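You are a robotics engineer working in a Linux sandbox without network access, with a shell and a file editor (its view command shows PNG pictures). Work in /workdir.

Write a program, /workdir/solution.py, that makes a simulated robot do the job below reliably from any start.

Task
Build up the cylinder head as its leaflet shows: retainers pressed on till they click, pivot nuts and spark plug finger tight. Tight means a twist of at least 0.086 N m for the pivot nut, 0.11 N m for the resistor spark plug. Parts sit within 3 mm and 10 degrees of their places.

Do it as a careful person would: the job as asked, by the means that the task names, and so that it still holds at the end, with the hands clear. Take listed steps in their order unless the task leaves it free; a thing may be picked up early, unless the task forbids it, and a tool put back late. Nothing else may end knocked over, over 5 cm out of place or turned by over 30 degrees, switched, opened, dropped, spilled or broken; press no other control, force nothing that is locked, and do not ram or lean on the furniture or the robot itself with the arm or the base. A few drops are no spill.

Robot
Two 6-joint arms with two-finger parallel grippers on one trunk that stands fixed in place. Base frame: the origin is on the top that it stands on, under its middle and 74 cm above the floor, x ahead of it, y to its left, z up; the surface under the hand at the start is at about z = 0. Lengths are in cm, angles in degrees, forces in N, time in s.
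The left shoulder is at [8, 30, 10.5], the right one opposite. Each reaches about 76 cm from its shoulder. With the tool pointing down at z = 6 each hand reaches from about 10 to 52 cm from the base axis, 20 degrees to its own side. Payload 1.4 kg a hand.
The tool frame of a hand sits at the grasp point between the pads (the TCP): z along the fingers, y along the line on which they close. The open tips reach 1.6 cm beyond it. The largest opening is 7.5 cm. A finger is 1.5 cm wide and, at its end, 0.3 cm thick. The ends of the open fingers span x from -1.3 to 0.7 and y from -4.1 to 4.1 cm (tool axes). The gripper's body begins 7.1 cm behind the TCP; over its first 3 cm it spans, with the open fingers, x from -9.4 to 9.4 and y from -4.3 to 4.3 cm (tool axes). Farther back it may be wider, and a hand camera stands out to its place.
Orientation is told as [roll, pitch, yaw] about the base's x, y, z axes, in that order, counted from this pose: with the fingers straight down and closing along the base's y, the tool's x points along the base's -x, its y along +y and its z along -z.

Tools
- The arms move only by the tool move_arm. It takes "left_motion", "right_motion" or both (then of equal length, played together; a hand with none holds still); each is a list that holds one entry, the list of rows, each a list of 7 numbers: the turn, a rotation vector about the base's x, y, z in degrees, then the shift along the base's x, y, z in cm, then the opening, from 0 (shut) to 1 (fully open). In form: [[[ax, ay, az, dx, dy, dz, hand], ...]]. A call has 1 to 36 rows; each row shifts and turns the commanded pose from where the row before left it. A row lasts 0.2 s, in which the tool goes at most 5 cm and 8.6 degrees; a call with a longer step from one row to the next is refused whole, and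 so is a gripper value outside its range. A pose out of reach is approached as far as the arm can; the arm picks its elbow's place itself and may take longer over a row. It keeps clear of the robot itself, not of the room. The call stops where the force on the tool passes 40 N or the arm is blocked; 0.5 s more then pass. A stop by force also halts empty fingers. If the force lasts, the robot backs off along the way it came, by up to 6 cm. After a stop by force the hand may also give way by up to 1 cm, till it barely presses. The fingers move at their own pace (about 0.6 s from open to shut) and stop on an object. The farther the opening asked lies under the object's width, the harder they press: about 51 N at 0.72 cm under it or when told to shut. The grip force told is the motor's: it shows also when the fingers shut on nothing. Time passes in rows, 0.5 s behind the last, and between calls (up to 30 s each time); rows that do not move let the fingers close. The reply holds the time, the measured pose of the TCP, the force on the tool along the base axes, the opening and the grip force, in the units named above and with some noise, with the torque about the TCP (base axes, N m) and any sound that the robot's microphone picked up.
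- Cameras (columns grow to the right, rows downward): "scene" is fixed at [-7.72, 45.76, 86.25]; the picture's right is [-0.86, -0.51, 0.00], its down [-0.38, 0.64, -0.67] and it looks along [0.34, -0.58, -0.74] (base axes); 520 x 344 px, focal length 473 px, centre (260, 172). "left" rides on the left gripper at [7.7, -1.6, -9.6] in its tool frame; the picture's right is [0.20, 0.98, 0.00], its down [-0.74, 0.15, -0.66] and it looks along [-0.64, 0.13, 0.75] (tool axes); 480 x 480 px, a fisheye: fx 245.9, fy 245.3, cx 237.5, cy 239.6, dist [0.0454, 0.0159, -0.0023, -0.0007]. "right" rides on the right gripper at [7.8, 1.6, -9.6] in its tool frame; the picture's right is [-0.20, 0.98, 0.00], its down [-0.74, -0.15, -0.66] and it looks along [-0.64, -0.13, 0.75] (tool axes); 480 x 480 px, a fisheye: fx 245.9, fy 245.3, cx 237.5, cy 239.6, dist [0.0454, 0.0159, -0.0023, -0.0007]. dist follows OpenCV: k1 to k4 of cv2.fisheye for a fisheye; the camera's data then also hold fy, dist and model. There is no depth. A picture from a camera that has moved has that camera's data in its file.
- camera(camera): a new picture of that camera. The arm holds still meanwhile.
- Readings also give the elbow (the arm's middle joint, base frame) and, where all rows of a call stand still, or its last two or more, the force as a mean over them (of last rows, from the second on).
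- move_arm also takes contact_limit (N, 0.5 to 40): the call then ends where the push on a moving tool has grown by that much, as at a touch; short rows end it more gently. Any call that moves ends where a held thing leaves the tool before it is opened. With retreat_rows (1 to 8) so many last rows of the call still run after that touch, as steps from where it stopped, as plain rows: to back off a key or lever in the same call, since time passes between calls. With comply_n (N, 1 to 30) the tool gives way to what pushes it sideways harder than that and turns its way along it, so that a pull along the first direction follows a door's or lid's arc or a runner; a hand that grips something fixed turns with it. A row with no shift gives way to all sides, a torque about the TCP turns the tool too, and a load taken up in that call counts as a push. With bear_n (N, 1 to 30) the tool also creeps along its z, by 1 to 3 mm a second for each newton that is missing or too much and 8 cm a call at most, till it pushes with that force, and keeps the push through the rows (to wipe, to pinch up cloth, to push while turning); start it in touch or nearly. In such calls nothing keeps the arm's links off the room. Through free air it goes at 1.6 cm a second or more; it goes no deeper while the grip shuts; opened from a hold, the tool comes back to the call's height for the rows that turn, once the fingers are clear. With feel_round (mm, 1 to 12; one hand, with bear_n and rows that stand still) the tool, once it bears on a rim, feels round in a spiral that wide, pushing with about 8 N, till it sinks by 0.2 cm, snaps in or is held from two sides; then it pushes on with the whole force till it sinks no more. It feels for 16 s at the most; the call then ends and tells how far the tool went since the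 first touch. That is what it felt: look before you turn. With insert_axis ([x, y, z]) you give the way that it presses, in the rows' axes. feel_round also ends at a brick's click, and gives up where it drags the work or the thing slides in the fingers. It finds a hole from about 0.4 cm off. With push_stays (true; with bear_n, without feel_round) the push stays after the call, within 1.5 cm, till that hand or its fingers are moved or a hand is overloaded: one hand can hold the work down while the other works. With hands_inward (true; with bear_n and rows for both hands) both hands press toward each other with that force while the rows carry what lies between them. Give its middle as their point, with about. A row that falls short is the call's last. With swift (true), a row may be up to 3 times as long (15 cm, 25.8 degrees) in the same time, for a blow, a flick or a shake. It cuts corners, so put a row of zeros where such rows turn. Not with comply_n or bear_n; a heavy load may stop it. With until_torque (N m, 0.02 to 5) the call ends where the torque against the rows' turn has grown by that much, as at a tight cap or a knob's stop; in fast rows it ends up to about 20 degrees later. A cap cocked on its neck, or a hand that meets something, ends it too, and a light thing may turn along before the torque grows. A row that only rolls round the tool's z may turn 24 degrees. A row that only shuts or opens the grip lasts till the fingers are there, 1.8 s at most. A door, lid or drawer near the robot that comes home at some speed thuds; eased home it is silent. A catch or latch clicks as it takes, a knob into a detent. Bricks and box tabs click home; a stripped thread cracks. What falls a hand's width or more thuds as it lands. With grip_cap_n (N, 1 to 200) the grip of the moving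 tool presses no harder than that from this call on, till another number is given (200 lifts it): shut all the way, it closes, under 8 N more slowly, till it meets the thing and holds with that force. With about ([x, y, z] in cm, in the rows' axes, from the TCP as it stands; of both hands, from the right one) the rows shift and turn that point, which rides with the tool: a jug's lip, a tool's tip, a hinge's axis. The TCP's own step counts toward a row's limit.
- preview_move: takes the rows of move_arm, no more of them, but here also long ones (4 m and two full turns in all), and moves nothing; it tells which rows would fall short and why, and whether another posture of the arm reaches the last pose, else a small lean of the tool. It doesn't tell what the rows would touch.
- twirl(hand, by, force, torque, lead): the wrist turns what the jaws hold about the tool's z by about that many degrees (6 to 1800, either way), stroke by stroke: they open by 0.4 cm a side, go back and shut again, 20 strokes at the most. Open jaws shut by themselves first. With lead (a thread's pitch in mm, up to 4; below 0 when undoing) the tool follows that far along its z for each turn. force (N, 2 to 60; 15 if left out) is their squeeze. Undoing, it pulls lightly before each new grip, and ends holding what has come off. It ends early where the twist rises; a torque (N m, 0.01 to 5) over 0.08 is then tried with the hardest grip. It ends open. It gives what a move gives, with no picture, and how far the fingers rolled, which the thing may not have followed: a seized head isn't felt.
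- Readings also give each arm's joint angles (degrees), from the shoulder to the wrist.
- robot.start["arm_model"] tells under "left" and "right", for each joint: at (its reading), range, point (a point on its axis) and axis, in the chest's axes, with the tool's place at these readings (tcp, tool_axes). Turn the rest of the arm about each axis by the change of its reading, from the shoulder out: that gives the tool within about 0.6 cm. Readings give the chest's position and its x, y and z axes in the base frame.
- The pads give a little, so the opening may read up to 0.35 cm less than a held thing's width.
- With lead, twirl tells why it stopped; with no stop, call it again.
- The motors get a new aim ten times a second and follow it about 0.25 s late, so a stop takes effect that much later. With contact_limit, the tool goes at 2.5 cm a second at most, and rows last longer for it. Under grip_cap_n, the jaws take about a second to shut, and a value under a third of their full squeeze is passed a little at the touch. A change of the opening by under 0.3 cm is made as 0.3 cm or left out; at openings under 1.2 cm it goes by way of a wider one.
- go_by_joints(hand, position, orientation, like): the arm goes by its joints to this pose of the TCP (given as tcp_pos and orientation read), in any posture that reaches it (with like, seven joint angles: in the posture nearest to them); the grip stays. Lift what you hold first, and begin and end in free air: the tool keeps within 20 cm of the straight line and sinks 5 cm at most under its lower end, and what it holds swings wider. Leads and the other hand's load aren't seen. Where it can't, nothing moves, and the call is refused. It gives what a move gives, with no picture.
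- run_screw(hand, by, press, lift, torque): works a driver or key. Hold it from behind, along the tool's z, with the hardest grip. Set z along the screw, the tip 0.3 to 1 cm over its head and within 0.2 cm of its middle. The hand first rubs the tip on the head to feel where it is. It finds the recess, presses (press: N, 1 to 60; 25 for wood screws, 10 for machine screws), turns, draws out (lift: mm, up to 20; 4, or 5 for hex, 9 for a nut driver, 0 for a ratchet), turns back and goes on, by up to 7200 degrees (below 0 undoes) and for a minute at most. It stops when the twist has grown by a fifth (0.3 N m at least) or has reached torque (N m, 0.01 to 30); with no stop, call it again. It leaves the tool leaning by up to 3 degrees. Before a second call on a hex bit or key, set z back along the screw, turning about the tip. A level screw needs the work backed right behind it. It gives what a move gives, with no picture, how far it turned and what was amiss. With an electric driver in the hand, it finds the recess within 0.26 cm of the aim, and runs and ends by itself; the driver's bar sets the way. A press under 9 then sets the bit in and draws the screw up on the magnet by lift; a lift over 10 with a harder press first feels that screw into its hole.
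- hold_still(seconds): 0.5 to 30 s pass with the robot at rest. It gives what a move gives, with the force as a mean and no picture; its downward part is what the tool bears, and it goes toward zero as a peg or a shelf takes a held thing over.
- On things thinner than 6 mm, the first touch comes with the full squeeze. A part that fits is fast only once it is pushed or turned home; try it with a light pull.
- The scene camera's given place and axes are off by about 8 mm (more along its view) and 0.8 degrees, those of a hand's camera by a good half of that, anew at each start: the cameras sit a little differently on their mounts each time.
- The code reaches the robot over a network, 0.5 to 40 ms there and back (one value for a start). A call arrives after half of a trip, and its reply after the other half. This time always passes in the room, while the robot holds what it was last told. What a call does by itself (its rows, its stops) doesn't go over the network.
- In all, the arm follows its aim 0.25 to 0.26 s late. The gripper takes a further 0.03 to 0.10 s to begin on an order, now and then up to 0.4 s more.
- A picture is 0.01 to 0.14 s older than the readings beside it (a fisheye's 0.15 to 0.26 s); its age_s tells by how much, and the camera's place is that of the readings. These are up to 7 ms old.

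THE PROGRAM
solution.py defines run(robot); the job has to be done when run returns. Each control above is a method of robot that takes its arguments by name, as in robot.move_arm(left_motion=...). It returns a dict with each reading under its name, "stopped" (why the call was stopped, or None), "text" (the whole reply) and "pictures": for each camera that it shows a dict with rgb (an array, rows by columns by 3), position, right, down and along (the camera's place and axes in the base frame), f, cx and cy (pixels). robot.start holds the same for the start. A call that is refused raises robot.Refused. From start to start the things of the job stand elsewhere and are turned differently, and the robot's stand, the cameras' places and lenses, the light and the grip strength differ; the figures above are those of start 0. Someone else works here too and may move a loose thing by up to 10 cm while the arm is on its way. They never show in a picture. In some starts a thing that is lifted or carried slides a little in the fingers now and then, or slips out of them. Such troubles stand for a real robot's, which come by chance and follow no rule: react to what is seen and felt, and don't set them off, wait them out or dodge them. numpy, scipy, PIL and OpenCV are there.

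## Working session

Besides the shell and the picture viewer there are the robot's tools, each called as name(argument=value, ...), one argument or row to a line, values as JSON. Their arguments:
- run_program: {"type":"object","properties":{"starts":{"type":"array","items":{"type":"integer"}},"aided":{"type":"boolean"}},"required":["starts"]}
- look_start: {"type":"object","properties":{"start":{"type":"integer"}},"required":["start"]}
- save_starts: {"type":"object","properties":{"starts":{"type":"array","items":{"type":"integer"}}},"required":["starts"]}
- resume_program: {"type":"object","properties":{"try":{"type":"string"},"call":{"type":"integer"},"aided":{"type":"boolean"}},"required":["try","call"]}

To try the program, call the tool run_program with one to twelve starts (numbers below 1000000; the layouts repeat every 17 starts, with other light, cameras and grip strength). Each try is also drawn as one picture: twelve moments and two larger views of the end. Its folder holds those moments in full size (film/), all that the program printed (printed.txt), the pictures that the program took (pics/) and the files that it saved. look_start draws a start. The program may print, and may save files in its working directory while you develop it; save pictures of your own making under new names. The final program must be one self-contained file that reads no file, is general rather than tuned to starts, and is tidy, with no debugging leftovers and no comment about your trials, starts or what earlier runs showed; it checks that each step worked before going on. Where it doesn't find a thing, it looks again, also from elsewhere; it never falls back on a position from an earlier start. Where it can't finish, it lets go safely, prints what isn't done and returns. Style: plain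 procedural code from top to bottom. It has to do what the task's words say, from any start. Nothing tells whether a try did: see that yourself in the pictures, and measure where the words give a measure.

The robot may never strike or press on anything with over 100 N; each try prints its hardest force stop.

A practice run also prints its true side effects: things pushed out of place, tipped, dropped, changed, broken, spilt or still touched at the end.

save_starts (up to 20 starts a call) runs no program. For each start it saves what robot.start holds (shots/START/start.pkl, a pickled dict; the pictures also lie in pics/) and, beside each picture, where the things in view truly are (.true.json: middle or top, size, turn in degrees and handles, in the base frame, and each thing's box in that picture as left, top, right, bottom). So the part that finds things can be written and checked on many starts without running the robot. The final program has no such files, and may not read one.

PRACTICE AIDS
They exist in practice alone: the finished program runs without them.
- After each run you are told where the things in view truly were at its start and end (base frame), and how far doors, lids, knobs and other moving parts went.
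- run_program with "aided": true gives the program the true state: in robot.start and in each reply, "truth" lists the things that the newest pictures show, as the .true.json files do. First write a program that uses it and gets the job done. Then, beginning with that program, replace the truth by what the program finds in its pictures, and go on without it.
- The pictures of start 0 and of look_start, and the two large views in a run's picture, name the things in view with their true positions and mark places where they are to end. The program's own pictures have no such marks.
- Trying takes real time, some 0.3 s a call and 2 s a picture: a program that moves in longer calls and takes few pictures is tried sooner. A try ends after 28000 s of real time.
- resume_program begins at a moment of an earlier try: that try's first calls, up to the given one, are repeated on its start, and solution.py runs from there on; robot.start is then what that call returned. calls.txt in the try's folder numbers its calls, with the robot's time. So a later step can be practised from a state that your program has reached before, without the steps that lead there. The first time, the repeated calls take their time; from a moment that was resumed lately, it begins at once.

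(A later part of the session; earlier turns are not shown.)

```bash
cd /workdir && cat src/d_move.py && cat src/e_find.py
```

```text
# ---------------------------------------------------------------- moving

FRICTION = np.array([0.35, 0.55, 0.6, 0.45, 0.45, 0.38])
STIFFNESS = np.array([1.4, 1.4, 1.4, 0.17, 0.17, 0.17])  # N m a degree
FULL_OPENING = 7.5
CAMERA_BOX = shape([(carry(at(7.8, 0, -9.65) @ ry(-41), block(-1.9, 1.9, -3.5, 3.5, -3.4, 0.3)), UNSEEN, UNSEEN),
                    (block(0, 7, -2.5, 2.5, -13, -9.5), UNSEEN, UNSEEN)])


def take_command(hand):
    """Makes the commanded pose a known one: where the tool is."""
    reply = JOB["reply"]
    ARM[hand]["command"] = read_pose(hand, joints_now(hand))
    try:
        JOB["reply"] = JOB["robot"].go_by_joints(hand=hand, position=reply[hand + "_tcp_pos"],
                                                 orientation=reply[hand + "_orientation"], like=reply[hand + "_joint angles"])
    except JOB["robot"].Refused:
        pass


def send(hand, commands, grips, **options):
    """Plays commanded poses as rows. False if the call was stopped."""
    arm, rows = ARM[hand], []
    for before, after, grip in zip([arm["command"], *commands], commands, grips):
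        rows.append([*to_step(after @ inv(before))[3:], *(after - before)[:3, 3], grip])
    for first in range(0, len(rows), 36):
        part = np.array(rows[first:first + 36], float)
        reply = JOB["reply"] = JOB["robot"].move_arm(**{hand + "_motion": [part.tolist()]}, **options)
        arm.update(command=commands[first + len(part) - 1], grip=part[-1, 6])
        JOB["clicks"] += any(sound in reply["text"].partition("heard:")[2] for sound in ("snap", "click"))
        if "now the measured" in reply["text"]:
            arm["command"] = read_pose(hand, joints_now(hand))
            return False
        if reply["stopped"] or "out of reach" in reply["text"]:
            take_command(hand)
            return False
    return True


def commands_for(hand, path):
    """Commanded poses that lead the joints along a path in spite of their friction."""
    arm, commands = ARM[hand], []
    before = joints_now(hand)
    lag = ((read_joints(hand, arm["command"]) - before) / FRICTION).clip(-1, 1)
    last = arm["command"]
    for joints in path:
        lag = (lag + (joints - before) / 0.2).clip(-1, 1)
        command, before = read_pose(hand, joints + FRICTION * lag), joints
        step = to_step(inv(last) @ command)
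        commands += list(between(last, command, int(max(norm(step[:3]) / 4.8, norm(step[3:]) / 8.4)) + 1))
        last = command
    return commands


def follow(hand, path, grip=None, **options):
    commands = commands_for(hand, path)
    return send(hand, commands + commands[-1:], [ARM[hand]["grip"] if grip is None else grip] * (len(commands) + 1), **options)


def slide(hand, pose, step=1.0, **options):
    """Takes the tool to a pose along a straight line."""
    way = to_step(inv(tool_now(hand)) @ pose)
    path = joints_for(hand, between(tool_now(hand), pose, int(max(norm(way[:3]) / step, norm(way[3:]) / 6)) + 1))
    reached = np.cumprod(leeway(hand, path) > -0.5) > 0
    return reached.any() and follow(hand, path[reached], **options) and reached.all()


def lower(hand, depth):
    """Takes the commanded pose straight down, so that the tool keeps the line on which it has settled."""
    command = true_pose(hand, read_joints(hand, ARM[hand]["command"]))
    path = joints_for(hand, at(z=-np.r_[np.linspace(0, depth, int(abs(depth) / 0.35) + 2)[1:], depth]) @ command)
    path = path[np.cumprod(leeway(hand, path) > -2) > 0]
    send(hand, read_pose(hand, path), [ARM[hand]["grip"]] * len(path))


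def rise(hand, height):
    return slide(hand, at(z=height) @ tool_now(hand))


def set_grip(hand, width, rows=1, **options):
    send(hand, [ARM[hand]["command"]] * (rows + 1), [np.clip(width / FULL_OPENING, 0, 1)] * (rows + 1), **options)


def sweep(hand, start, end):
    """The joints along the straight way between two postures, a third of a fast row apart."""
    poses = read_pose(hand, np.linspace(start, end, 9))
    steps = np.array([to_step(step) for step in inv(poses[:-1]) @ poses[1:]])
    count = 8 * max(norm(steps[:, :3], axis=1).max() / 1.2, norm(steps[:, 3:], axis=1).max() / 2.5)
    return np.linspace(start, end, int(count) + 2)[1:]


def arm_balls(hand, joints):
    """Centres of balls of 4 cm radius that cover an arm's links down to the wrist."""
    arm = ARM[hand]
    slopes = np.radians(np.cumsum(joints[..., 1:4], axis=-1))
    links = np.stack([np.sin(slopes), np.cos(slopes)], axis=-1) * arm["links"][:, None]
    shares = np.array([np.clip(t - np.arange(3), 0, 1) for t in np.r_[np.arange(0, 2.01, 0.125), 2.5, 3]])
    flat = arm["shoulder"] + shares @ links
    return carry(at(*arm["base"]) @ rz(joints[..., 0]), np.insert(flat, 1, 0, axis=-1))


def arm_dots(hand):
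    dots = [ball + ring(5, z, corners=8) for ball in arm_balls(hand, joints_now(hand)) for z in (-3, 3)]
    return np.concatenate(dots + [carry(tool_now(hand), form["dots"][::3]) for form in (hand_shape(round(width_now(hand), 1)), CAMERA_BOX)])


def room_for(hand, skip=(), drops=(0,)):
    """Points on all that this hand has to keep clear of, with the other arm lowered by each of the drops."""
    dots = [carry(place_of(thing), thing["shape"]["dots"]) for thing in things_but([ARM[hand]["held"], *skip])]
    return cKDTree(np.concatenate(dots + [arm_dots(other_than(hand)) - [0, 0, drop] for drop in drops]))


def forms_in_hand(hand, width):
    """The shapes that ride with the tool, with their poses in it."""
    thing = ARM[hand]["held"]
    return [(hand_shape(round(width, 1)), np.eye(4)), (CAMERA_BOX, np.eye(4))] + ([(thing["shape"], thing["in_hand"])] if thing else [])


def gap_at(hand, joints, room, width, loaded=True):
    """The gap between the room and the arm, with its load or without, up to 3 cm."""
    tool, gap = true_pose(hand, joints), min(3, room.query(arm_balls(hand, joints)[7:])[0].min() - 4.5)
    for form, offset in forms_in_hand(hand, width)[:2 + loaded]:
        near = room.data[room.query_ball_point(carry(tool @ offset, [form["middle"]])[0], form["radius"] + 3)]
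        near = carry(inv(tool @ offset), near)
        near = near[((near > form["corners"].min(axis=0) - 3) & (near < form["corners"].max(axis=0) + 3)).all(axis=1)]
        gap = np.maximum.reduceat(near @ form["planes"][:, :3].T + form["planes"][:, 3], form["firsts"], axis=1).min(initial=gap)
    return gap


def height_at(hand, joints, width):
    """How high the lowest point of the hand and its load is."""
    corners = np.concatenate([carry(offset, form["corners"]) for form, offset in forms_in_hand(hand, width)])
    return carry(true_pose(hand, joints), corners)[..., 2].min(axis=-1)


def travel(hand, pose, width=None):
    """Takes the tool to a pose through free air, slowly where it is narrow. False if there is no way."""
    start, end, room = joints_now(hand), joints_for(hand, pose), room_for(hand)
    if leeway(hand, end) < 0.5:
        return False
    opening, ends = max(width_now(hand), width or 0), np.array([start, end])
    end_gaps = np.array([[gap_at(hand, joints, room, opening) for joints in ends], height_at(hand, ends, opening) - JOB["floor"]])

    def free(path):
        away = norm(true_pose(hand, path)[:, None, :3, 3] - true_pose(hand, ends)[:, :3, 3], axis=2)
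        gaps, heights = np.minimum(1.5, (end_gaps[:, None] - 0.2 + 0.12 * (away - 6).clip(0)).min(axis=2))
        return ((height_at(hand, path, opening) > heights + JOB["floor"]).all()
                and all(gap_at(hand, path[k], room, opening) > gaps[k] for k in np.argsort(np.arange(len(path)) % 5)))

    routes = [[]] if free(sweep(hand, start, end)) else []
    vias = start + (end - start) * JOB["random"].uniform(-0.1, 1.1, (200, 1))
    vias += JOB["random"].normal([0, -12, -8, -8, 0, 0], [14, 14, 14, 14, 8, 10], vias.shape)
    lifted = [joints_for(hand, at(z=height) @ tool @ ry(-lean)) for tool in (tool_now(hand), pose)
              for height, lean in ((3, 0), (6, 0), (10, 0), (7, 10), (12, 15))]
    onward, back = [], []
    for via in sorted((via for via in (*lifted, *vias) if leeway(hand, via) > 2), key=lambda via: norm(via - start) + norm(end - via)):
        if routes or not free(via[None]):
            continue
        reached, leads = free(sweep(hand, start, via)), free(sweep(hand, via, end))
        if reached and leads:
            routes = [[via]]
        elif reached:
            routes = [[via, other] for other in back[:4] if free(sweep(hand, via, other))]
            onward.append(via)
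        elif leads:
            routes = [[other, via] for other in onward[:4] if free(sweep(hand, other, via))]
            back.append(via)
    if not routes:
        return False
    postures, path = [start, *routes[0], end], []
    for first, last in zip(postures, postures[1:]):
        path += [joints for k, joints in enumerate(sweep(hand, first, last)[:-1]) if k % 3 == 2 or gap_at(hand, joints, room, opening) < 2.5]
        path += [last]
    return follow(hand, path, None if width is None else width / FULL_OPENING)


def park(hand):
    """Takes an arm out of the way, to its own side."""
    for bearing in (50, 70, 25):
        pose = at(*ARM[hand]["base"]) @ rz(bearing if hand == "left" else -bearing) @ at(24, 0, 24) @ downward(0, 25)
        if norm((pose - tool_now(hand))[:3, 3]) < 5 or travel(hand, pose):
            return


def settle(hand, pose, point=(0, 0, 0), tolerance=0.08, tries=5):
    """Brings a point that rides with the tool to where it is at this pose. The joints stick, so each try backs off first."""
    aim = goal = joints_for(hand, pose)
    rising = joints_for(hand, at(z=0.5) @ pose) - goal
    back = np.array([1.0, *np.clip(3 * rising[1:4], -3, 3), 1.6, 1.6])
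    for attempt in range(tries):
        miss = (carry(pose, [point]) - carry(tool_now(hand), [point]))[0]
        if norm(miss * [1, 1, 0.4]) < tolerance:
            break
        follow(hand, [aim + back * share for share in (0.5, 1, 1, 0.75, 0.5, 0.25, 0)])
        aim = aim + (goal - joints_now(hand)) * (0.8 if attempt == 0 else 0.5)


# ---------------------------------------------------------------- finding things

def onto_level(view, pixels, height):
    """Where the lines of sight through pixels meet a level."""
    camera = camera_of(view)
    rays = to_rays(view, pixels) @ camera[:3, :3].T
    return camera[:3, 3] + rays * ((height - camera[2, 3]) / np.minimum(rays[:, 2:], -1e-3))


def colours_on_table(view, skip=()):
    """Where a picture should show bare table, and how much lighter, redder and yellower than the wood each pixel is."""
    grid = np.stack(np.meshgrid(np.arange(1.5, 480, 4), np.arange(1.5, 480, 4)), axis=-1).reshape(-1, 2)
    places = onto_level(view, grid, 0.5)
    seen = carry(inv(camera_of(view)), places)
    bare = in_picture(view, grid) & (norm(seen, axis=1) < 60) & (places[:, 0] > -4) & (places[:, 0] < 66) & (abs(places[:, 1]) < 57)
    bare[bare] = unhidden(seen[bare], screens_in(view, skip, 0.5))
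    bare = bare.reshape(120, 120)
    red, green, blue = cv2.split(np.log(cv2.GaussianBlur(view["image"], (0, 0), 0.8) + 8))
    colours = np.dstack([(red + green + blue) / 3, red - green, green - blue])
    coarse = cv2.resize(colours, (120, 120), interpolation=cv2.INTER_AREA)
    wood = np.median(coarse[bare | ~bare.any()], axis=0)
    for _ in range(3):
        weights = (bare * np.exp(-0.5 * (((coarse - wood) / [0.5, 0.1, 0.08]) ** 2).sum(axis=2)) + 1e-6)[..., None]
        wood = cv2.GaussianBlur(coarse * weights, (0, 0), 8) / cv2.GaussianBlur(weights, (0, 0), 8)[..., None]
    return bare.repeat(4, axis=0).repeat(4, axis=1), colours - cv2.resize(wood, (480, 480))


def patches(mask, least):
    """The pixels of each connected patch in a mask, the largest first."""
    count, labels, stats, _ = cv2.connectedComponentsWithStats(mask.astype(np.uint8))
    return [np.argwhere(labels == k)[:, ::-1] for k in 1 + np.argsort(-stats[1:, 4]) if stats[k, 4] >= least]


def silhouette(view, form, pose):
    mask, pixels = np.zeros((480, 480), np.uint8), to_pixels(view, carry(pose, form["corners"]))
    for corners in np.split(pixels, form["splits"]):
        cv2.fillConvexPoly(mask, cv2.convexHull((corners * 16).round().astype(np.int32)), 1, cv2.LINE_8, 4)
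    return mask > 0


def metal_in(colours, brass):
    """The pixels of brass, or those of steel."""
    light, red, yellow = cv2.split(colours)
    glare = (light > 0.2) & (red < -0.1) & (yellow > red + 0.02)
    mask = (yellow > 0.13) | glare if brass else ((yellow < -0.11) & ~glare) | ((light < -0.9) & (yellow < 0.05))
    return cv2.morphologyEx(mask.astype(np.uint8), cv2.MORPH_CLOSE, np.ones((5, 5))) > 0


def trust_on_table(kind, pose):
    """A part on the table may shift and, unless it is round, turn."""
    turn = 0.1 if kind in ("spring", "retainer") and abs(pose[2, 2]) > 0.9 else 15
    return trust_in(at(*-carry(pose, [SHAPES[kind]["middle"]])[0]) @ pose, 2, 2, 0.005, 0.1, 0.1, turn)


def recognise(view, patch, metal, bare, brass):
    """The part that explains a patch of metal best: its merit, kind and pose."""
    camera, screens, found = camera_of(view), screens_in(view, loose_things()), [(0, None, None)]
    for kind, rest in [(kind, rest) for kind, part in PARTS.items() if part["brass"] == brass for rest in part["rests"]]:
        form, trust = SHAPES[kind], trust_on_table(kind, rest)
        middle = carry(rest, [form["middle"]])[0]
        place = onto_level(view, [patch.mean(axis=0)], middle[2])[0]
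        turns = ROUND[:1] if len(PARTS[kind]["turns"]) > 1 and abs(rest[2, 2]) > 0.9 else ROUND
        guesses = inv(camera) @ at(*place[:2]) @ rz(turns) @ at(*-middle[:2]) @ rest
        if 0.3 < len(patch) / (silhouette(view, form, guesses[0]).sum() + 1) < 3:
            pose, score, _ = search(view, form, guesses, trust, screens, 6, count=4, gap=1.5)
            drawn = silhouette(view, form, pose)
            around = cv2.dilate(drawn.astype(np.uint8), np.ones((11, 11))) > 0
            around[patch[:, 1], patch[:, 0]] = True
            overlap = (drawn & metal & bare).sum() / (((drawn | metal & around) & bare).sum() + 1)
            found.append(((score + overlap) * (shown_share(view, form, pose, screens) > 0.88), kind, camera @ pose))
    return max(found, key=lambda result: result[0])


def spot_head(view):
    """Seeks the head by the rim of its blue plate. Gives its pose in the camera's frame and that pose's weight, or None."""
    red, _, blue = cv2.split(cv2.GaussianBlur(view["image"], (0, 0), 1) + 10)
    camera, form, found = camera_of(view), SHAPES["head"], patches(blue > 1.25 * red, 150)
    rim = rounded(-8.9, 4.8, 6.1, 0.3, 0.8)[[3, 10, 17, 24]]
    rim = np.linspace(rim, np.roll(rim, 1, axis=0), 12).reshape(-1, 3)
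    blueness, guesses = cv2.GaussianBlur((blue > 1.25 * red).astype(np.float32), (0, 0), 2), []
    shifts = at(*np.mgrid[-11:11:0.7, -11:11:0.7].reshape(2, -1))
    for patch in found[:2]:
        place = onto_level(view, [patch.mean(axis=0)], 0.8)[0]
        for yaw in range(0, 360, 10):
            poses = inv(camera) @ at(*place[:2]) @ shifts @ rz(yaw) @ at(2)
            near = rim[unhidden(carry(poses[len(poses) // 2], rim + [0, 0, 0.3]), [(form, poses[len(poses) // 2], -0.2)])]
            pixels = to_pixels(view, carry(poses, near).reshape(-1, 3)).reshape(len(poses), -1, 2)
            scores = cv2.remap(blueness, pixels.astype(np.float32), None, cv2.INTER_LINEAR).sum(axis=1)
            guesses.append((scores.max(), poses[scores.argmax()]))
    guesses = [guess for _, guess in sorted(guesses, key=lambda guess: -guess[0])[:20]]
    if not guesses:
        return None
    screens = screens_in(view, things_of("head"))
    pose, score, told = search(view, form, guesses, within(3, 3, 2, 3, 3, 10), screens, 12, (5, 3, 2, 1, 0.6), 12, 3)
    return (pose, told) if score > 0.55 and shown_share(view, form, pose, screens) > 0.7 else None


def spot_leaflet(view):
    """Seeks the leaflet round the largest white patches. Gives its pose in the camera's frame, or None."""
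    red, _, blue = cv2.split(cv2.GaussianBlur(view["image"], (0, 0), 1) + 10)
    white = cv2.morphologyEx(((blue > 0.75 * red) & (red > 0.8 * np.median(red))).astype(np.uint8), cv2.MORPH_OPEN, np.ones((5, 5)))
    camera, form = camera_of(view), SHAPES["leaflet"]
    guesses = [inv(camera) @ at(*onto_level(view, [patch.mean(axis=0)], 12)[0, :2]) @ rz(yaw) @ at(x)
               for patch in patches(white, 2000)[:2] for yaw in range(-40, 41, 10) for x in (-3, 2, 7)]
    if not guesses:
        return None
    screens = screens_in(view, things_of("leaflet"))
    pose, score, _ = search(view, form, guesses, within(9, 9, 2, 2, 2, 10), screens, 30, (8, 5, 3, 2, 1, 0.6), 6, 4)
    return pose if score > 0.65 and shown_share(view, form, pose, screens) > 0.6 else None


def spot_stand(view):
    """Seeks the stand for the rods round each dark patch that may be its spare hole. Gives its score and pose."""
    (bare, colours), camera, screens = colours_on_table(view), camera_of(view), screens_in(view)
    form, guesses = SHAPES["stand"], []
    for patch in patches(bare & (colours[..., 0] < -0.45) & (colours[..., 2] > -0.1), 25)[:8]:
        place = onto_level(view, [patch.mean(axis=0)], 2.6)[0]
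        if 0.6 < len(patch) * (norm(place - camera[:3, 3]) / view["f"]) ** 2 < 2.5:
            guesses += list(inv(camera) @ at(*place[:2]) @ rz(np.arange(0, 360, 6)) @ at(0, 6.6))
    guesses = [guess for guess in guesses if shown_share(view, form, guess, screens) > 0.8]
    if not guesses:
        return 0.0, None
    pose, score, _ = search(view, form, guesses, within(1, 1, 0.02, 0.1, 0.1, 5), screens, 1.5)
    return score, camera @ pose


def sharpness(view, points):
    """How well a view shows each point on the table, from 0 (hidden or far) to 1."""
    camera = camera_of(view)
    seen = carry(inv(camera), points)
    distance = norm(seen, axis=1)
    merit = ((42 - distance) / 18).clip(0, 1) * (((camera[2, 3] - points[:, 2]) / distance - 0.5) / 0.25).clip(0, 1)
    merit *= in_picture(view, (to_pixels(view, seen) - 240) * 1.12 + 240)
    merit[merit > 0] *= unhidden(seen[merit > 0], screens_in(view, loose_things(), 1.0))
    return merit


def scan(view):
    """Brings the list of loose parts up to date by a view. Gives the places of all the metal that it shows."""
    (bare, colours), eye, places = colours_on_table(view, loose_things()), camera_of(view)[:3, 3], [np.full(3, 999.0)]
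    for brass in (True, False):
        metal = metal_in(colours, brass)
        for patch in patches(metal & bare, 12):
            place = onto_level(view, [patch.mean(axis=0)], 0.8)[0]
            distance = norm(place - eye)
            if not 0.6 < len(patch) * (distance / view["f"]) ** 2 < 60:
                continue
            places.append(place)
            if distance < 34 and eye[2] - 0.8 > 0.65 * distance:
                merit, kind, pose = recognise(view, patch, metal, bare, brass)
                if merit > 1.3:
                    middle = carry(pose, [SHAPES[kind]["middle"]])[0]
                    rivals = [thing for thing in loose_things() if norm((middle_of(thing) - middle)[:2]) < 1.9]
                    if all(merit > thing["merit"] for thing in rivals):
                        THINGS[:] = things_but(rivals)
                        add_thing(kind, pose=pose, merit=merit, barred=[])
    for thing in loose_things():
        middle = middle_of(thing) * [1, 1, 0] + [0, 0, 0.8]
        if norm(places - middle, axis=1).min() > 3.5 and sharpness(view, middle[None])[0] > 0.4:
            forget(thing)
    return places
```

```bash
cd /workdir && cat src/e_survey.py && cat src/f_plan.py
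```

```text
# ---------------------------------------------------------------- looking round

def begin(robot):
    """Sets up the arms, with nothing known yet of their errors or of the room, and lifts them clear of it."""
    spreads = np.r_[np.tile([2.5] * 6 + [1.2] * 3 + [0.8] * 3 + [0.2] * 3 + [0.4] * 3, 2), 30, 30, 30]
    JOB.update(robot=robot, reply=robot.start, state=np.zeros(39), known=within(*spreads), floor=13, clicks=0,
               random=np.random.default_rng(0))
    THINGS.clear()
    add_thing("mast", pose=at())
    for hand in HANDS:
        learn_arm(hand, robot.start)
        add_thing("shoulder", pose=at(*ARM[hand]["base"]))
    for hand in HANDS:
        ARM[hand]["mount"] = find_mount(view_of(hand, robot.start["pictures"][hand]))
    for hand in HANDS:
        take_command(hand)
        slide(hand, at(z=7) @ tool_now(hand) @ ry(-12))
        park(hand)


def viewpoints(hand, target, nearest, farthest, count, leans=(-30, 40)):
    """Joints of postures from which the hand's camera has a point in free sight below the fingers."""
    uniform = JOB["random"].uniform
    turns = downward(uniform(-180, 180, count), uniform(*leans, count)) @ rx(uniform(-30, 30, count))
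    rays = (turns @ ry(uniform(-27, -3, count)) @ rx(uniform(-18, 18, count)))[:, :3, 2]
    eyes = target - rays * uniform(nearest, farthest, (count, 1))
    joints = joints_for(hand, at(*eyes.T) @ turns @ at(*-MOUNT[hand][:3, 3]))
    joints = joints[leeway(hand, joints) > 4]
    return joints[height_at(hand, joints, FULL_OPENING) > max(JOB["floor"] + 1, 6)]


def view_from(hand, joints):
    """What a view from a posture would hold, but for its picture."""
    return dict(view_of(hand, JOB["robot"].start["pictures"][hand]), joints=joints, width=FULL_OPENING)


def look_out(hand):
    """Looks about from high up till it sees the head and the leaflet. Gives the view of the leaflet and its pose in it."""
    head = leaflet = None
    for bearing, lean in ((30, 25), (25, 55), (55, 25), (5, 25), (45, 45), (0, 50), (75, 25), (-25, 25), (40, 35)):
        pose = at(*ARM[hand]["base"]) @ rz(-bearing if hand == "left" else bearing) @ at(26, 0, 20 + lean / 5) @ downward(0, lean)
        if (head is None or leaflet is None) and travel(hand, pose, FULL_OPENING):
            view = look(hand)
            if head is None and (head := spot_head(view)):
                if not things_of("head"):
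                    seen = camera_of(view) @ head[0]
                    JOB["state"][36:] = *seen[:2, 3], to_step(seen)[5]
                    add_thing("head", on_head=at())
                learn_from(view, *head)
            if leaflet is None and (pose := spot_leaflet(view)) is not None:
                leaflet = view, pose
    return head, leaflet


def calibrate_arm(hand, count=7):
    """Looks at the head from postures that differ as much as they can. Gives the views that showed it."""
    room, postures = room_for(hand), viewpoints(hand, carry(head_pose(), [[-2, 0, DECK]])[0], 15, 30, 4000)
    chosen, views, apart = [], [], norm(postures - joints_now(hand), axis=1)
    while len(chosen) < count and apart.max(initial=0) > 0:
        posture = postures[apart.argmax()]
        apart[apart.argmax()] = 0
        if gap_at(hand, posture, room, FULL_OPENING) > 2.9:
            chosen.append(posture)
            apart = np.minimum(apart, norm(postures - posture, axis=1))
    while chosen:
        posture = chosen.pop(np.argmin(norm(chosen - joints_now(hand), axis=1)))
        if travel(hand, true_pose(hand, posture), FULL_OPENING):
            view = look(hand)
            if see_head(view, 45 if len(views) < 3 else 15, learn=True):
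                views.append(view)
    return views


def place_leaflet(view, pose, margin):
    """Notes the leaflet as seen in a view, nearer by a margin."""
    seen = camera_of(view) @ pose @ at(-9.6)
    THINGS[:] = things_but(things_of("leaflet"))
    add_thing("leaflet", pose=at(*seen[:2, 3]) @ rz(to_step(seen)[5]) @ at(9.6 - margin))


def find_head():
    """Finds the head and the leaflet and calibrates both arms. Gives the views taken, or None."""
    views = []
    for hand in HANDS:
        head, leaflet = look_out(hand)
        if head is None:
            return None
        if leaflet:
            place_leaflet(*leaflet, 3)
        own = calibrate_arm(hand)
        if len(own) < 5:
            own += calibrate_arm(hand)
        if len(own) < 5:
            return None
        if leaflet:
            place_leaflet(*leaflet, 0.3)
        views += own
        park(hand)
    return views


def table_spots():
    """Points all over the part of the table that the hands reach."""
    spots = np.array([(x, y, 0.7) for x in np.arange(-2, 62, 1.5) for y in np.arange(-54, 55, 1.5)])
    free = np.min([norm(spots[:, :2] - ARM[hand]["base"], axis=1) for hand in HANDS], axis=0) < 56
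    for thing in things_but(loose_things()):
        depths = carry(inv(place_of(thing)), spots) @ thing["shape"]["planes"][:, :3].T + thing["shape"]["planes"][:, 3]
        free &= np.maximum.reduceat(depths, thing["shape"]["firsts"], axis=1).min(axis=1) > 0.8
    return spots[free]


def next_view(spots, interest):
    """Takes a picture of as many interesting spots as can be seen at once. Gives the views taken."""
    offers, rooms = [], {hand: room_for(hand, drops=()) for hand in HANDS}
    for target in spots[JOB["random"].choice(len(spots), 8, p=interest / interest.sum())]:
        for hand in HANDS:
            for posture in viewpoints(hand, target, max(JOB["floor"] + 10, 18), 32, 400)[:8]:
                offers.append((sharpness(view_from(hand, posture), spots) ** 2 @ interest, hand, posture))
    for _, hand, posture in sorted(offers, key=lambda offer: -offer[0]):
        if gap_at(hand, posture, rooms[hand], FULL_OPENING) > 2.5:
            park(other_than(hand))
            if travel(hand, true_pose(hand, posture), FULL_OPENING):
                return [look(hand)]
    return []


def find_stand(views):
    """Finds the stand with its rods, in the views or in further ones that are added to them."""
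    spots, found, new = table_spots(), [], list(views)
    interest = np.exp(-norm(spots - head_pose()[:3, 3], axis=1) / 15)
    for _ in range(25):
        for view in new:
            found.append(spot_stand(view))
            interest *= 0.3 ** sharpness(view, spots)
        score, pose = max(found, key=lambda result: result[0])
        if score > 0.7:
            add_thing("stand", pose=pose)
            for y in ROD_HOLES:
                add_thing("rod", pose=pose @ at(0, y, 0.4), hole=y, barred=[])
            JOB["floor"] = 3
            return True
        new = next_view(spots, interest)
        views += new
    return False


def survey(kinds, near, views=()):
    """Looks over the table, beginning near a point, till all parts of these kinds are accounted for."""
    spots, metal = table_spots(), []
    seen, likely = np.zeros(len(spots)), np.exp(-norm(spots[:, :2] - near[:2], axis=1) / 12)
    for _ in range(45):
        for view in views:
            seen += sharpness(view, spots)
            metal += scan(view)
        sure = [thing for thing in loose_things()
                if thing["merit"] > 1.5 or seen[norm(spots - middle_of(thing), axis=1).argmin()] > 1 + 15 * (1.52 - thing["merit"])]
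        doubtful = things_but(sure + things_but(loose_things()))
        if all(len([thing for thing in things_but(doubtful) if thing["kind"] == kind]) >= len(PARTS[kind]["places"]) for kind in kinds):
            break
        known = cKDTree(np.concatenate([carry(thing["pose"], thing["shape"]["dots"]) for thing in sure] + [[[999, 0, 0]]]))
        hints = [place for place in metal if known.query(place)[0] > 1.8] + [middle_of(thing) for thing in doubtful] + [[999, 0, 0]]
        views = next_view(spots, (likely + 5 * (cKDTree(hints).query(spots)[0] < 1.6)) * 0.25 ** seen)


# ---------------------------------------------------------------- choosing hand, grasp and way

LIFT = 3.5


def opening_for(width):
    return min(width + 1.2, FULL_OPENING)


@lru_cache(None)
def grasps_of(kind):
    """The ways to take a part: the tool's pose in the part's frame as it holds it, and as it reaches for it."""
    part, grasps = PARTS[kind], []
    back = inv(part["rests"][0]) if part["rests"] else at()
    for number, (point, turns, width, depth) in enumerate(part["grips"]):
        for turn, lean, tilt in product(turns, range(-40, 46, 5), (0, -10, 10) if len(turns) == 2 else (0,)):
            holding, reaching = (back @ at(*point) @ rz(turn) @ rx(side) @ downward(0, lean) @ at(z=-depth) for side in (0, tilt))
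            grasps.append(dict(holding=holding, reaching=reaching, width=width, fits=number == 0 and tilt == 0, tilt=tilt))
    return grasps


def strain(hand, tools, rises):
    """What it costs to work at these poses of the tool and so high above them; infinite where out of reach."""
    room = np.min([leeway(hand, joints_for(hand, at(z=height) @ tools)) for height in rises], axis=0)
    lean = np.degrees(np.arccos(-tools[..., 2, 2].clip(-1, 1)))
    return np.where(room > 2.5, 4 / np.maximum(room, 2.5) + (lean / 40) ** 2, np.inf)


def crowding(hand, tool, rises, room, width):
    """What it costs to go straight down to a pose of the tool; infinite where the room is in the way."""
    gap = min(gap_at(hand, joints, room, width, False) for joints in joints_for(hand, at(z=np.linspace(0, max(rises), 4)) @ tool))
    return np.inf if gap < 0.05 else 1.5 * max(1 / (gap + 0.1) - 1.2, 0)


def open_places(thing, count=14):
    """Poses in which a part could rest on open parts of the table, spread out before the robot."""
    spots = np.array([(x, y) for x in range(14, 44, 2) for y in range(-42, 43, 2)])
    dots = np.concatenate([carry(place_of(other), other["shape"]["dots"]) for other in things_but([thing])])
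    gaps = cKDTree(dots[:, :2]).query(spots)[0]
    reach = np.min([norm(spots - ARM[hand]["base"], axis=1) for hand in HANDS], axis=0)
    merit, poses = np.where((gaps > 5) & (reach > 17), np.minimum(gaps, 11) - 0.15 * abs(reach - 28), -np.inf), []
    for _ in range(count):
        if merit.max() > -np.inf:
            spot = spots[merit.argmax()]
            merit[norm(spots - spot, axis=1) < 7] = -np.inf
            for rest in PARTS[thing["kind"]]["rests"]:
                poses += list(at(*spot) @ rz(ROUND[::2]) @ at(*-carry(rest, [thing["shape"]["middle"]])[0, :2]) @ rest)
    return np.array(poses).reshape(-1, 4, 4)


def above_table(tools, width):
    """Whether the hand is level enough and clear of the table at these poses."""
    corners = np.r_[hand_shape(round(opening_for(width), 1))["corners"], CAMERA_BOX["corners"]]
    heights = tools[..., 2, :3] @ corners.T + tools[..., 2, 3:]
    return (heights > np.where(corners[:, 2] < -3, 0.8, -0.2 * abs(tools[..., 2, 1:2]).clip(0, 0.1) * 10)).all(axis=-1) & (abs(tools[..., 2, 1]) < 0.2)


def seats_at(kind, place):
    return at(*place, PARTS[kind]["seat"]) @ rz(PARTS[kind]["turns"])


def choose_move(thing, place):
    """The first of the fewest and easiest moves that bring a part to its place on the head, or with no place, into the open.

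    Gives the cost of all moves, the hand, the grasp's number and where to set the part down (None: on the head).
    """
    part, grasps, spots = PARTS[thing["kind"]], grasps_of(thing["kind"]), open_places(thing)
    seats = head_pose() @ seats_at(thing["kind"], place) if place else spots[:0]
    poses, entry = np.r_[thing["pose"][None], seats, spots], part["gates"][0] - part["seat"] + 0.6
    on_head = np.isin(np.arange(len(poses)), 1 + np.arange(len(seats)))
    tools = poses[:, None] @ np.array([grasp["holding"] for grasp in grasps])
    tools[0] = thing["pose"] @ np.array([grasp["reaching"] for grasp in grasps])
    widths, fits, tilts = (np.array([grasp[key] for grasp in grasps]) for key in ("width", "fits", "tilt"))
    usable = fits | ~on_head[:, None]
    for width in set(widths):
        usable[:, widths == width] &= above_table(tools[:, widths == width], width)
    costs, heights = np.full((len(poses), 2, len(grasps)), np.inf), {False: (0, LIFT + 1), True: (0, entry, entry + 1.5)}
    for (side, hand), (goal, rises) in product(enumerate(HANDS), heights.items()):
        chosen = usable & (on_head == goal)[:, None]
        costs[:, side][chosen] = strain(hand, tools[chosen], rises)
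    costs = (costs + 0.2 * abs(tilts) + 0.3 * ~fits).reshape(len(poses), -1)
    costs[0, thing["barred"]] = np.inf
    ends, checked = on_head if place else np.arange(len(poses)) > 0, set()
    rooms = [room_for(hand, [thing], drops=()) for hand in HANDS]
    while True:
        ahead, steps = np.where(ends, 0, np.inf), []
        for _ in range(4):
            arrive = costs + ahead[:, None]
            leave = costs + arrive.min(axis=0) + 4
            steps.append((leave.argmin(axis=1), arrive.argmin(axis=0)))
            ahead = np.where(ends, 0, leave.min(axis=1))
        if ahead[0] == np.inf:
            return np.inf, None, None, None
        node, route = 0, []
        for grasp_from, node_with in steps[::-1]:
            if not ends[node]:
                route += [(node, grasp_from[node]), (node_with[grasp_from[node]], grasp_from[node])]
                node = route[-1][0]
        if checked.issuperset(route):
            node, number = route[1]
            return ahead[0], HANDS[number // len(grasps)], number, None if on_head[node] else poses[node]
        for node, number in set(route) - checked:
            side, grasp = divmod(number, len(grasps))
            costs[node, number] += crowding(HANDS[side], tools[node, grasp], heights[on_head[node]], rooms[side], opening_for(widths[grasp]))
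            checked.add((node, number))
```

```bash
cd /workdir && cat src/g_handle.py && cat src/h_fit.py
```

```text
# ---------------------------------------------------------------- taking parts from the table

def holds(hand):
    thing = ARM[hand]["held"]
    return thing is not None and width_now(hand) > 0.5 * thing["width"]


def see_in_hand(view, others=()):
    """Corrects the pose of the held part, which may slide along the pads and swing between them."""
    mount, thing = ARM[view["hand"]]["mount"], ARM[view["hand"]]["held"]
    form, screens, gripped = thing["shape"], screens_in(view, [thing]), at(z=-1) @ thing["gripped"]
    slid = from_step(to_step(at(z=-1) @ thing["in_hand"] @ inv(gripped)) * [1, 0, 1, 0, 1, 0])
    trust, last = trust_in(slid @ gripped, 0.2, 0.06, 0.2 if others else 0.03, 0.7, 3, 0.7), inv(mount) @ at(z=1) @ slid @ gripped
    pose, score, _ = fit(view, form, last, trust, screens, (3, 2, 1, 0.6), gap=1.5, others=others)
    guesses = [inv(mount) @ at(z=1) @ slid @ at(z=shift) @ ry(swing) @ gripped
               for swing in range(-36, 37, 12) for shift in ((-0.5, 0, 0.5, 1) if others else (0,))]
    starts = sorted((start for guess in guesses for start in best_shifts(view, form, guess, screens, 15, 1)), key=lambda start: -start[0])
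    for _, start in starts[:3]:
        slid = from_step(to_step(at(z=-1) @ mount @ start @ inv(gripped)) * [1, 0, 1, 0, 1, 0])
        other = fit(view, form, start, trust, screens, (5, 3, 2, 1, 0.6), inv(mount) @ at(z=1) @ slid @ gripped, 1.5, others)
        if other[1] > score + 0.08:
            pose, score = other[:2]
    if score > 0.35:
        thing["in_hand"] = mount @ pose
    return score


def see_on_table(view, thing, reach):
    """Corrects the pose of a part that rests on the table or in the stand. False if it isn't there."""
    camera, form, screens = camera_of(view), thing["shape"], screens_in(view, [thing])
    if "hole" in thing:
        stand = things_of("stand")[0]
        pose, score, _ = search(view, stand["shape"], [inv(camera) @ stand["pose"]], trust_on_table("stand", stand["pose"]),
                                screens_in(view, [stand]), reach)
        if score > 0.4:
            for rod in things_of("rod"):
                rod["pose"] = camera @ pose @ inv(stand["pose"]) @ rod["pose"]
            stand["pose"] = camera @ pose
        pose, score, _ = search(view, form, [inv(camera) @ thing["pose"]], within(0.03, 0.03, 0.005, 1.5, 1.5, 0.1), screens, 0,
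                                (8, 5, 3, 2, 1, 0.6))
        thing["pose"] = camera @ pose
        return score > 0.3
    pose, score, _ = search(view, form, [inv(camera) @ thing["pose"]], trust_on_table(thing["kind"], thing["pose"]), screens, reach, gap=1.5)
    metal = metal_in(colours_on_table(view, [thing])[1], PARTS[thing["kind"]]["brass"])
    there = score > 0.4 and metal[silhouette(view, form, pose)].mean() > 0.3
    if there:
        thing["pose"] = camera @ pose
    return there


def feel_table(hand, thing):
    """Touches the table beside a part, and corrects the part's pose along the line of sight by the height found."""
    corners = hand_shape(round(width_now(hand), 1))["corners"]
    lower(hand, carry(tool_now(hand), corners)[:, 2].min() + 0.6)
    table = carry(tool_now(hand), corners)[:, 2].min()
    sight = middle_of(thing) - (tool_now(hand) @ ARM[hand]["mount"])[:3, 3]
    if abs(table) < 0.6:
        thing["pose"] = at(*sight * table / sight[2]) @ thing["pose"]
    return abs(table) < 0.6


def reach_for(hand, thing, grasp):
    """Brings the open fingers round a part. False if it isn't where it was thought or they don't get down beside it."""
    planned = thing["pose"] @ grasp["reaching"]
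    for height, reach in ((2, 25), (2, 6), (0, 4), (None, 4)):
        if not see_on_table(look(hand), thing, reach):
            thing["missed"] = True
            return False
        tool = thing["pose"] @ grasp["reaching"]
        moved = to_step(inv(planned) @ tool)
        if norm(moved[:3]) > 1.5 or norm(moved[3:]) > 8:
            return False
        if reach == 6:
            settle(hand, at(z=height) @ tool, tolerance=0.12)
            if grasp["fits"] and "hole" not in thing:
                if not feel_table(hand, thing):
                    return False
            else:
                slide(hand, at(z=1) @ tool, 0.5)
        elif height is not None:
            slide(hand, at(z=height) @ tool, 0.5 if height == 0 else 1)
    return norm((inv(tool_now(hand)) @ tool)[:3, 3]) < 0.6


def pick(hand, thing, number):
    """Takes a part with the grasp of this number and lifts it. False if the hand is left empty."""
    arm, grasps = ARM[hand], grasps_of(thing["kind"])
    grasp = grasps[number % len(grasps)]
    opening, lift = opening_for(grasp["width"]), LIFT + ("hole" in thing)
    thing["barred"].append(number)
    park(other_than(hand))
    if not travel(hand, at(z=LIFT) @ thing["pose"] @ grasp["reaching"], opening):
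        return False
    if reach_for(hand, thing, grasp):
        set_grip(hand, 0, 4, grip_cap_n=PARTS[thing["kind"]]["force"])
        if abs(width_now(hand) + 0.12 - grasp["width"]) < 0.35:
            tool, nominal = tool_now(hand), inv(grasp["holding"])
            offset = (inv(tool) @ thing["pose"] - inv(grasp["reaching"]))[:3, 3]
            gripped = at(*offset * [1, 0, 1]) @ nominal
            thing.update(in_hand=gripped, gripped=gripped, width=grasp["width"], barred=[])
            thing.pop("hole", None)
            arm["held"] = thing
            rise(hand, lift)
            return True
        set_grip(hand, opening, 2)
    slide(hand, at(z=max(0, (at(z=LIFT) @ thing["pose"] @ grasp["reaching"] - tool_now(hand))[2, 3])) @ tool_now(hand))
    return False


def let_go(hand, height):
    """Opens the fingers and lifts them away."""
    thing = ARM[hand]["held"]
    set_grip(hand, opening_for(thing["width"]), 2)
    ARM[hand]["held"] = None
    rise(hand, height)


def set_down(hand, pose):
    """Sets the held part down on the table at a pose. False if the hand doesn't get there with it."""
    thing = ARM[hand]["held"]
    park(other_than(hand))
    if not travel(hand, at(z=LIFT) @ pose @ inv(thing["in_hand"])) or not holds(hand):
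        return False
    slide(hand, at(z=-0.5) @ pose @ inv(thing["in_hand"]), 0.5)
    thing["pose"] = at(*(place_of(thing) - pose)[:2, 3]) @ pose
    let_go(hand, LIFT)
    thing["missed"] = not see_on_table(look(hand), thing, 15)
    return True


def empty_hand(hand):
    """Sets down what a hand still holds. A part that it has lost is taken off the list; gives where that was."""
    thing, place = ARM[hand]["held"], tool_now(hand)[:3, 3]
    if holds(hand):
        poses = open_places(thing)
        askew = poses @ inv(thing["gripped"]) @ thing["in_hand"]
        poses = np.r_[poses, at(z=-carry(askew, thing["shape"]["corners"])[..., 2].min(axis=-1)) @ askew]
        tools = poses @ inv(thing["in_hand"])
        costs = np.where(above_table(tools, thing["width"]), strain(hand, tools, (0, LIFT)), np.inf)
        costs[len(askew):] += 10
        for number in np.argsort(costs)[:6]:
            if costs[number] < np.inf and holds(hand) and set_down(hand, poses[number]):
                break
    if ARM[hand]["held"] and not holds(hand):
        place, ARM[hand]["held"] = tool_now(hand)[:3, 3], None
        forget(thing)
        set_grip(hand, opening_for(thing["width"]), 8)
    return place


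def make_room(thing):
    """Moves the nearest loose part that can be moved away from a part that can't be taken. False if there is none."""
    for other in sorted(loose_things(), key=lambda other: norm(middle_of(other) - middle_of(thing))):
        if other is not thing and norm(middle_of(other) - middle_of(thing)) < 12:
            _, hand, number, pose = choose_move(other, None)
            if hand:
                if pick(hand, other, number):
                    set_down(hand, pose)
                    empty_hand(hand)
                return True
    return False


def fetch(kind, place):
    """Gets a part of a kind into a hand that can fit it at a place. Gives that hand, or None."""
    for _ in range(12):
        for thing in [thing for thing in loose_things() if thing.get("missed")]:
            forget(thing)
            JOB["last seen"] = middle_of(thing)
        spare = [thing for thing in things_of(kind) if "on_head" not in thing]
        if not spare:
            survey([kind], JOB["last seen"])
            spare = [thing for thing in things_of(kind) if "on_head" not in thing]
        if not spare:
            return None
        (_, hand, number, pose), thing = min(((choose_move(thing, place), thing) for thing in spare), key=lambda plan: plan[0][0])
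        if hand is None:
            if not thing["barred"] and not make_room(thing):
                return None
            thing["barred"] = []
        elif pick(hand, thing, number):
            if pose is None and holds(hand):
                return hand
            if holds(hand):
                set_down(hand, pose)
            JOB["last seen"] = empty_hand(hand)
    return None


# ---------------------------------------------------------------- fitting parts on the head

def watch(hand, depth):
    """Sets the other hand's camera to look from the side at the held part, which is to go down by depth."""
    other, thing = other_than(hand), ARM[hand]["held"]
    target = place_of(thing)[:3, 3] - [0, 0, 1]
    sight, room = unit(target - (tool_now(hand) @ ARM[hand]["mount"])[:3, 3]), room_for(other, drops=(-3, 0, depth / 2, depth))
    postures = viewpoints(other, target, 17, 30, 8000, (0, 65))
    rays = target - (true_pose(other, postures) @ ARM[other]["mount"])[:, :3, 3]
    merits = norm(np.cross(sight, unit(rays)), axis=1) ** 2 / norm(rays, axis=1) * (abs(unit(rays)[:, 2] + 0.5) < 0.25)
    offers = []
    for merit, posture in sorted(zip(merits, postures), key=lambda offer: -offer[0])[:150]:
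        if merit > 0 and len(offers) < 30 and gap_at(other, posture, room, FULL_OPENING) > 2:
            view = view_from(other, posture)
            back, screens = inv(camera_of(view)), screens_in(view, [thing, *things_of("head")])
            shares = [shown_share(view, seen["shape"], back @ place_of(seen), screens) for seen in (thing, *things_of("head"))]
            offers.append((merit * shares[0] * shares[1], posture))
    for _, posture in sorted(offers, key=lambda offer: -offer[0])[:4]:
        if travel(other, true_pose(other, posture), FULL_OPENING) and see_head(look(other), 8, learn=True):
            return True
    return False


def locate(hand, watched):
    """The held part's pose on the head, from its own hand's camera and from the other one if that watches."""
    own, others = look(hand), []
    see_head(own, 4)
    if watched:
        side = look(other_than(hand))
        link = inv(camera_of(side)) @ ARM[side["hand"]]["head"] @ inv(ARM[hand]["head"]) @ camera_of(own)
        others = [(side, link, screens_in(side, [ARM[hand]["held"]]))]
    see_in_hand(own, others)
    return held_on_head(hand)


def held_on_head(hand):
    return inv(ARM[hand]["head"]) @ place_of(ARM[hand]["held"])


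def tool_for(hand, seat, height):
    """The tool's pose that has the held part straight over its seat at a height."""
    return ARM[hand]["head"] @ at(z=height - seat[2, 3]) @ seat @ inv(ARM[hand]["held"]["in_hand"])


def align(hand, seat, height, watched):
    """Brings the held part straight over its seat at a height."""
    for attempt in range(4):
        seen = locate(hand, watched)
        if attempt and norm((seen - seat)[:2, 3]) < 0.08 and abs(seen[2, 3] - height) < 0.3 and norm(seen[:2, 2]) < 0.03:
            return
        if holds(hand):
            settle(hand, tool_for(hand, seat, height), ARM[hand]["held"]["in_hand"][:3, 3], 0.07)


def wiggle(hand, radius):
    """Circles the commanded pose round where it is."""
    command, steps = ARM[hand]["command"], np.linspace(0, 1, 33)
    radii = 0.3 + (radius - 0.3) * steps
    commands = [*(at(radii * np.cos(6 * np.pi * steps), radii * np.sin(6 * np.pi * steps)) @ command), command, command]
    send(hand, commands, [ARM[hand]["grip"]] * len(commands))


def pass_gates(hand, seat, watched):
    """Lowers the aligned part past each height at which it may catch, wiggling it where it does. True once it is down."""
    height = held_on_head(hand)[2, 3]
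    for gate in PARTS[ARM[hand]["held"]["kind"]]["gates"]:
        lower(hand, height - (gate - 0.9))
        height = gate - 0.9
        for radius in (0.7, 0.9, None):
            seen = locate(hand, watched)
            if not holds(hand) or norm((seen - seat)[:2, 3]) > 0.6 or norm(seen[:2, 2]) > 0.2:
                return False
            if seen[2, 3] < gate - 0.28:
                break
            if radius is None:
                return False
            wiggle(hand, radius)
    return True


def insert(hand, place):
    """Lowers the held part onto its seat and lets it go. False, with the part lifted off again, if it doesn't get there."""
    arm, thing = ARM[hand], ARM[hand]["held"]
    part, seats = PARTS[thing["kind"]], seats_at(thing["kind"], place)
    hover, room = part["gates"][0] + 0.55, room_for(hand, drops=())
    tools, rises = head_pose() @ seats @ inv(thing["in_hand"]), (0, hover - part["seat"] + 1)
    costs = [cost + crowding(hand, tool, rises, room, opening_for(thing["width"])) if cost < np.inf else cost
             for cost, tool in zip(strain(hand, tools, rises), tools)]
    seat, arm["head"] = seats[np.argmin(costs)], head_pose()
    if not travel(hand, tool_for(hand, seat, hover + 1)) or not holds(hand):
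        return False
    see_head(look(hand), 8, learn=True)
    watched = watch(hand, hover - part["seat"] + 1)
    for _ in range(5):
        align(hand, seat, hover, watched)
        if holds(hand) and pass_gates(hand, seat, watched):
            thing["on_head"] = at(z=-2.8) @ seat if thing["kind"] == "rod" else seat
            let_go(hand, max(hover - part["seat"], 2.5))
            return True
        slide(hand, at(z=hover + 1 - held_on_head(hand)[2, 3]) @ tool_now(hand), 0.5)
        if not holds(hand) or strain(hand, tool_for(hand, seat, part["seat"]), rises) == np.inf:
            break
    return False


def press(hand, place):
    """Presses a retainer home with the fingertips on both sides of the valve's stem. True once it clicks."""
    arm, turn = ARM[hand], inv(ARM[hand]["head"]) @ tool_now(hand)
    turn[:3, 3] = 0
    corners = hand_shape(1.1)["corners"]
    heights = carry(turn, corners)[:, 2]
    tip, clicks = corners[heights < heights.min() + 0.1].mean(axis=0) * [1, 0, 1], JOB["clicks"]

    def tips_at(height):
        return arm["head"] @ at(*place, height) @ turn @ at(*-tip)

    for _ in range(6):
        slide(hand, tips_at(13), grip=1.15 / FULL_OPENING)
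        see_head(look(hand), 4)
        settle(hand, tips_at(13), tip, 0.06)
        lower(hand, 1.2)
        start, joints = read_joints(hand, arm["command"]), joints_now(hand)
        lever = carry(read_pose(hand, joints + 0.01 * np.eye(6)), [tip])[:, 0, 2] - carry(read_pose(hand, joints), [tip])[0, 2]
        for force in (5, 10, 15, 20, 25, 30, 34, 38):
            command = read_pose(hand, start - force * np.degrees(lever) / STIFFNESS)
            if not send(hand, between(arm["command"], command, 4), [arm["grip"]] * 4) or JOB["clicks"] > clicks:
                break
        send(hand, between(arm["command"], read_pose(hand, start), 8), [arm["grip"]] * 8)
        slide(hand, tips_at(15.5))
        if JOB["clicks"] > clicks:
            return True
    return False


def choose_turn(thing):
    """The hand, its lean, and the yaws from which and by which it can turn a hexagon, stroke by stroke."""
    part, yaws, offers = PARTS[thing["kind"]], np.arange(180, -180, -10), []
    opening, drop = opening_for(thing["width"]), part["seat"] - part["tight"]
    for hand, lean in product(HANDS, range(5, 41, 5)):
        tools, room = place_of(thing) @ at(z=part["hexagon"] - drop), room_for(hand, [thing], drops=())
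        tools = at(*tools[:3, 3]) @ downward(yaws + JOB["state"][38], lean) @ at(z=-1.15)
        costs = np.array([cost + crowding(hand, tool, (0, drop), room, opening) if cost < np.inf else cost
                          for cost, tool in zip(strain(hand, tools, (0, drop + 2)), tools)])
        for first, span in product(range(len(yaws)), (60, 120)):
            offers.append((np.roll(costs, -first)[:span // 10 + 1].max() + 2 * (span < 120), hand, lean, yaws[first], span))
    return min(offers)


def tighten(thing):
    """Screws a nut or the plug down till the pads are forced apart by its corners. True once it is tight."""
    part, (cost, hand, lean, first, span) = PARTS[thing["kind"]], choose_turn(thing)
    arm, opening, height = ARM[hand], opening_for(thing["width"]), part["seat"] - 0.05

    def tool_at(yaw, height):
        return arm["head"] @ at(*thing["on_head"][:2, 3], height + part["hexagon"]) @ downward(yaw, lean) @ at(z=-1.15)

    clear, arm["head"] = thing["shape"]["corners"][:, 2].max() - part["hexagon"] + 1.5, head_pose()
    park(other_than(hand))
    if cost == np.inf or not travel(hand, tool_at(first, height + clear), opening):
        return False
    see_head(look(hand), 8, learn=True)
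    settle(hand, tool_at(first, height + 1))
    lower(hand, 1)
    widths, tight = [], False
    for _ in range(10 * 360 // span):
        set_grip(hand, 0, 3, grip_cap_n=part["force"])
        for yaws in np.split(first - np.linspace(0, span, 19)[1:], 3):
            height = max(height - PITCH * span / 1080, part["tight"])
            follow(hand, joints_for(hand, tool_at(yaws, height - 0.3)))
            widths.append(width_now(hand))
            lag = to_step(tool_now(hand) @ inv(tool_at(yaws[-1], height)))[5]
            tight = widths[-1] > np.median(widths) + 0.1 and (lag > 1.3 or JOB["reply"][hand + "_wrist_torque"][2] > 0.15)
            if tight:
                break
        set_grip(hand, opening, 1)
        if tight:
            break
        follow(hand, joints_for(hand, tool_at(np.arange(first - span + 7.5, first + 1, 7.5), height)))
    rise(hand, clear)
    thing["on_head"] = at(z=part["tight"] - part["seat"]) @ thing["on_head"]
    return tight


def fit_part(kind, place):
    """One step of the leaflet. True once it is done."""
    for _ in range(4):
        hand = fetch(kind, place)
        if hand is None:
            return False
        thing = ARM[hand]["held"]
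        if insert(hand, place):
            return press(hand, place) if kind == "retainer" else tighten(thing) if "tight" in PARTS[kind] else True
        JOB["last seen"] = empty_hand(hand)
    return False


def run(robot):
    steps = [(kind, place) for kind, part in PARTS.items() for place in part["places"]]
    begin(robot)
    views = find_head()
    if views and find_stand(views):
        JOB["last seen"] = head_pose()[:3, 3]
        survey(PARTS, JOB["last seen"], views)
        while steps and fit_part(*steps[0]):
            steps.pop(0)
    for hand in HANDS:
        empty_hand(hand)
        park(hand)
    if steps:
        print("Not done:", ", ".join(PARTS[kind]["name"] for kind, _ in steps))
```

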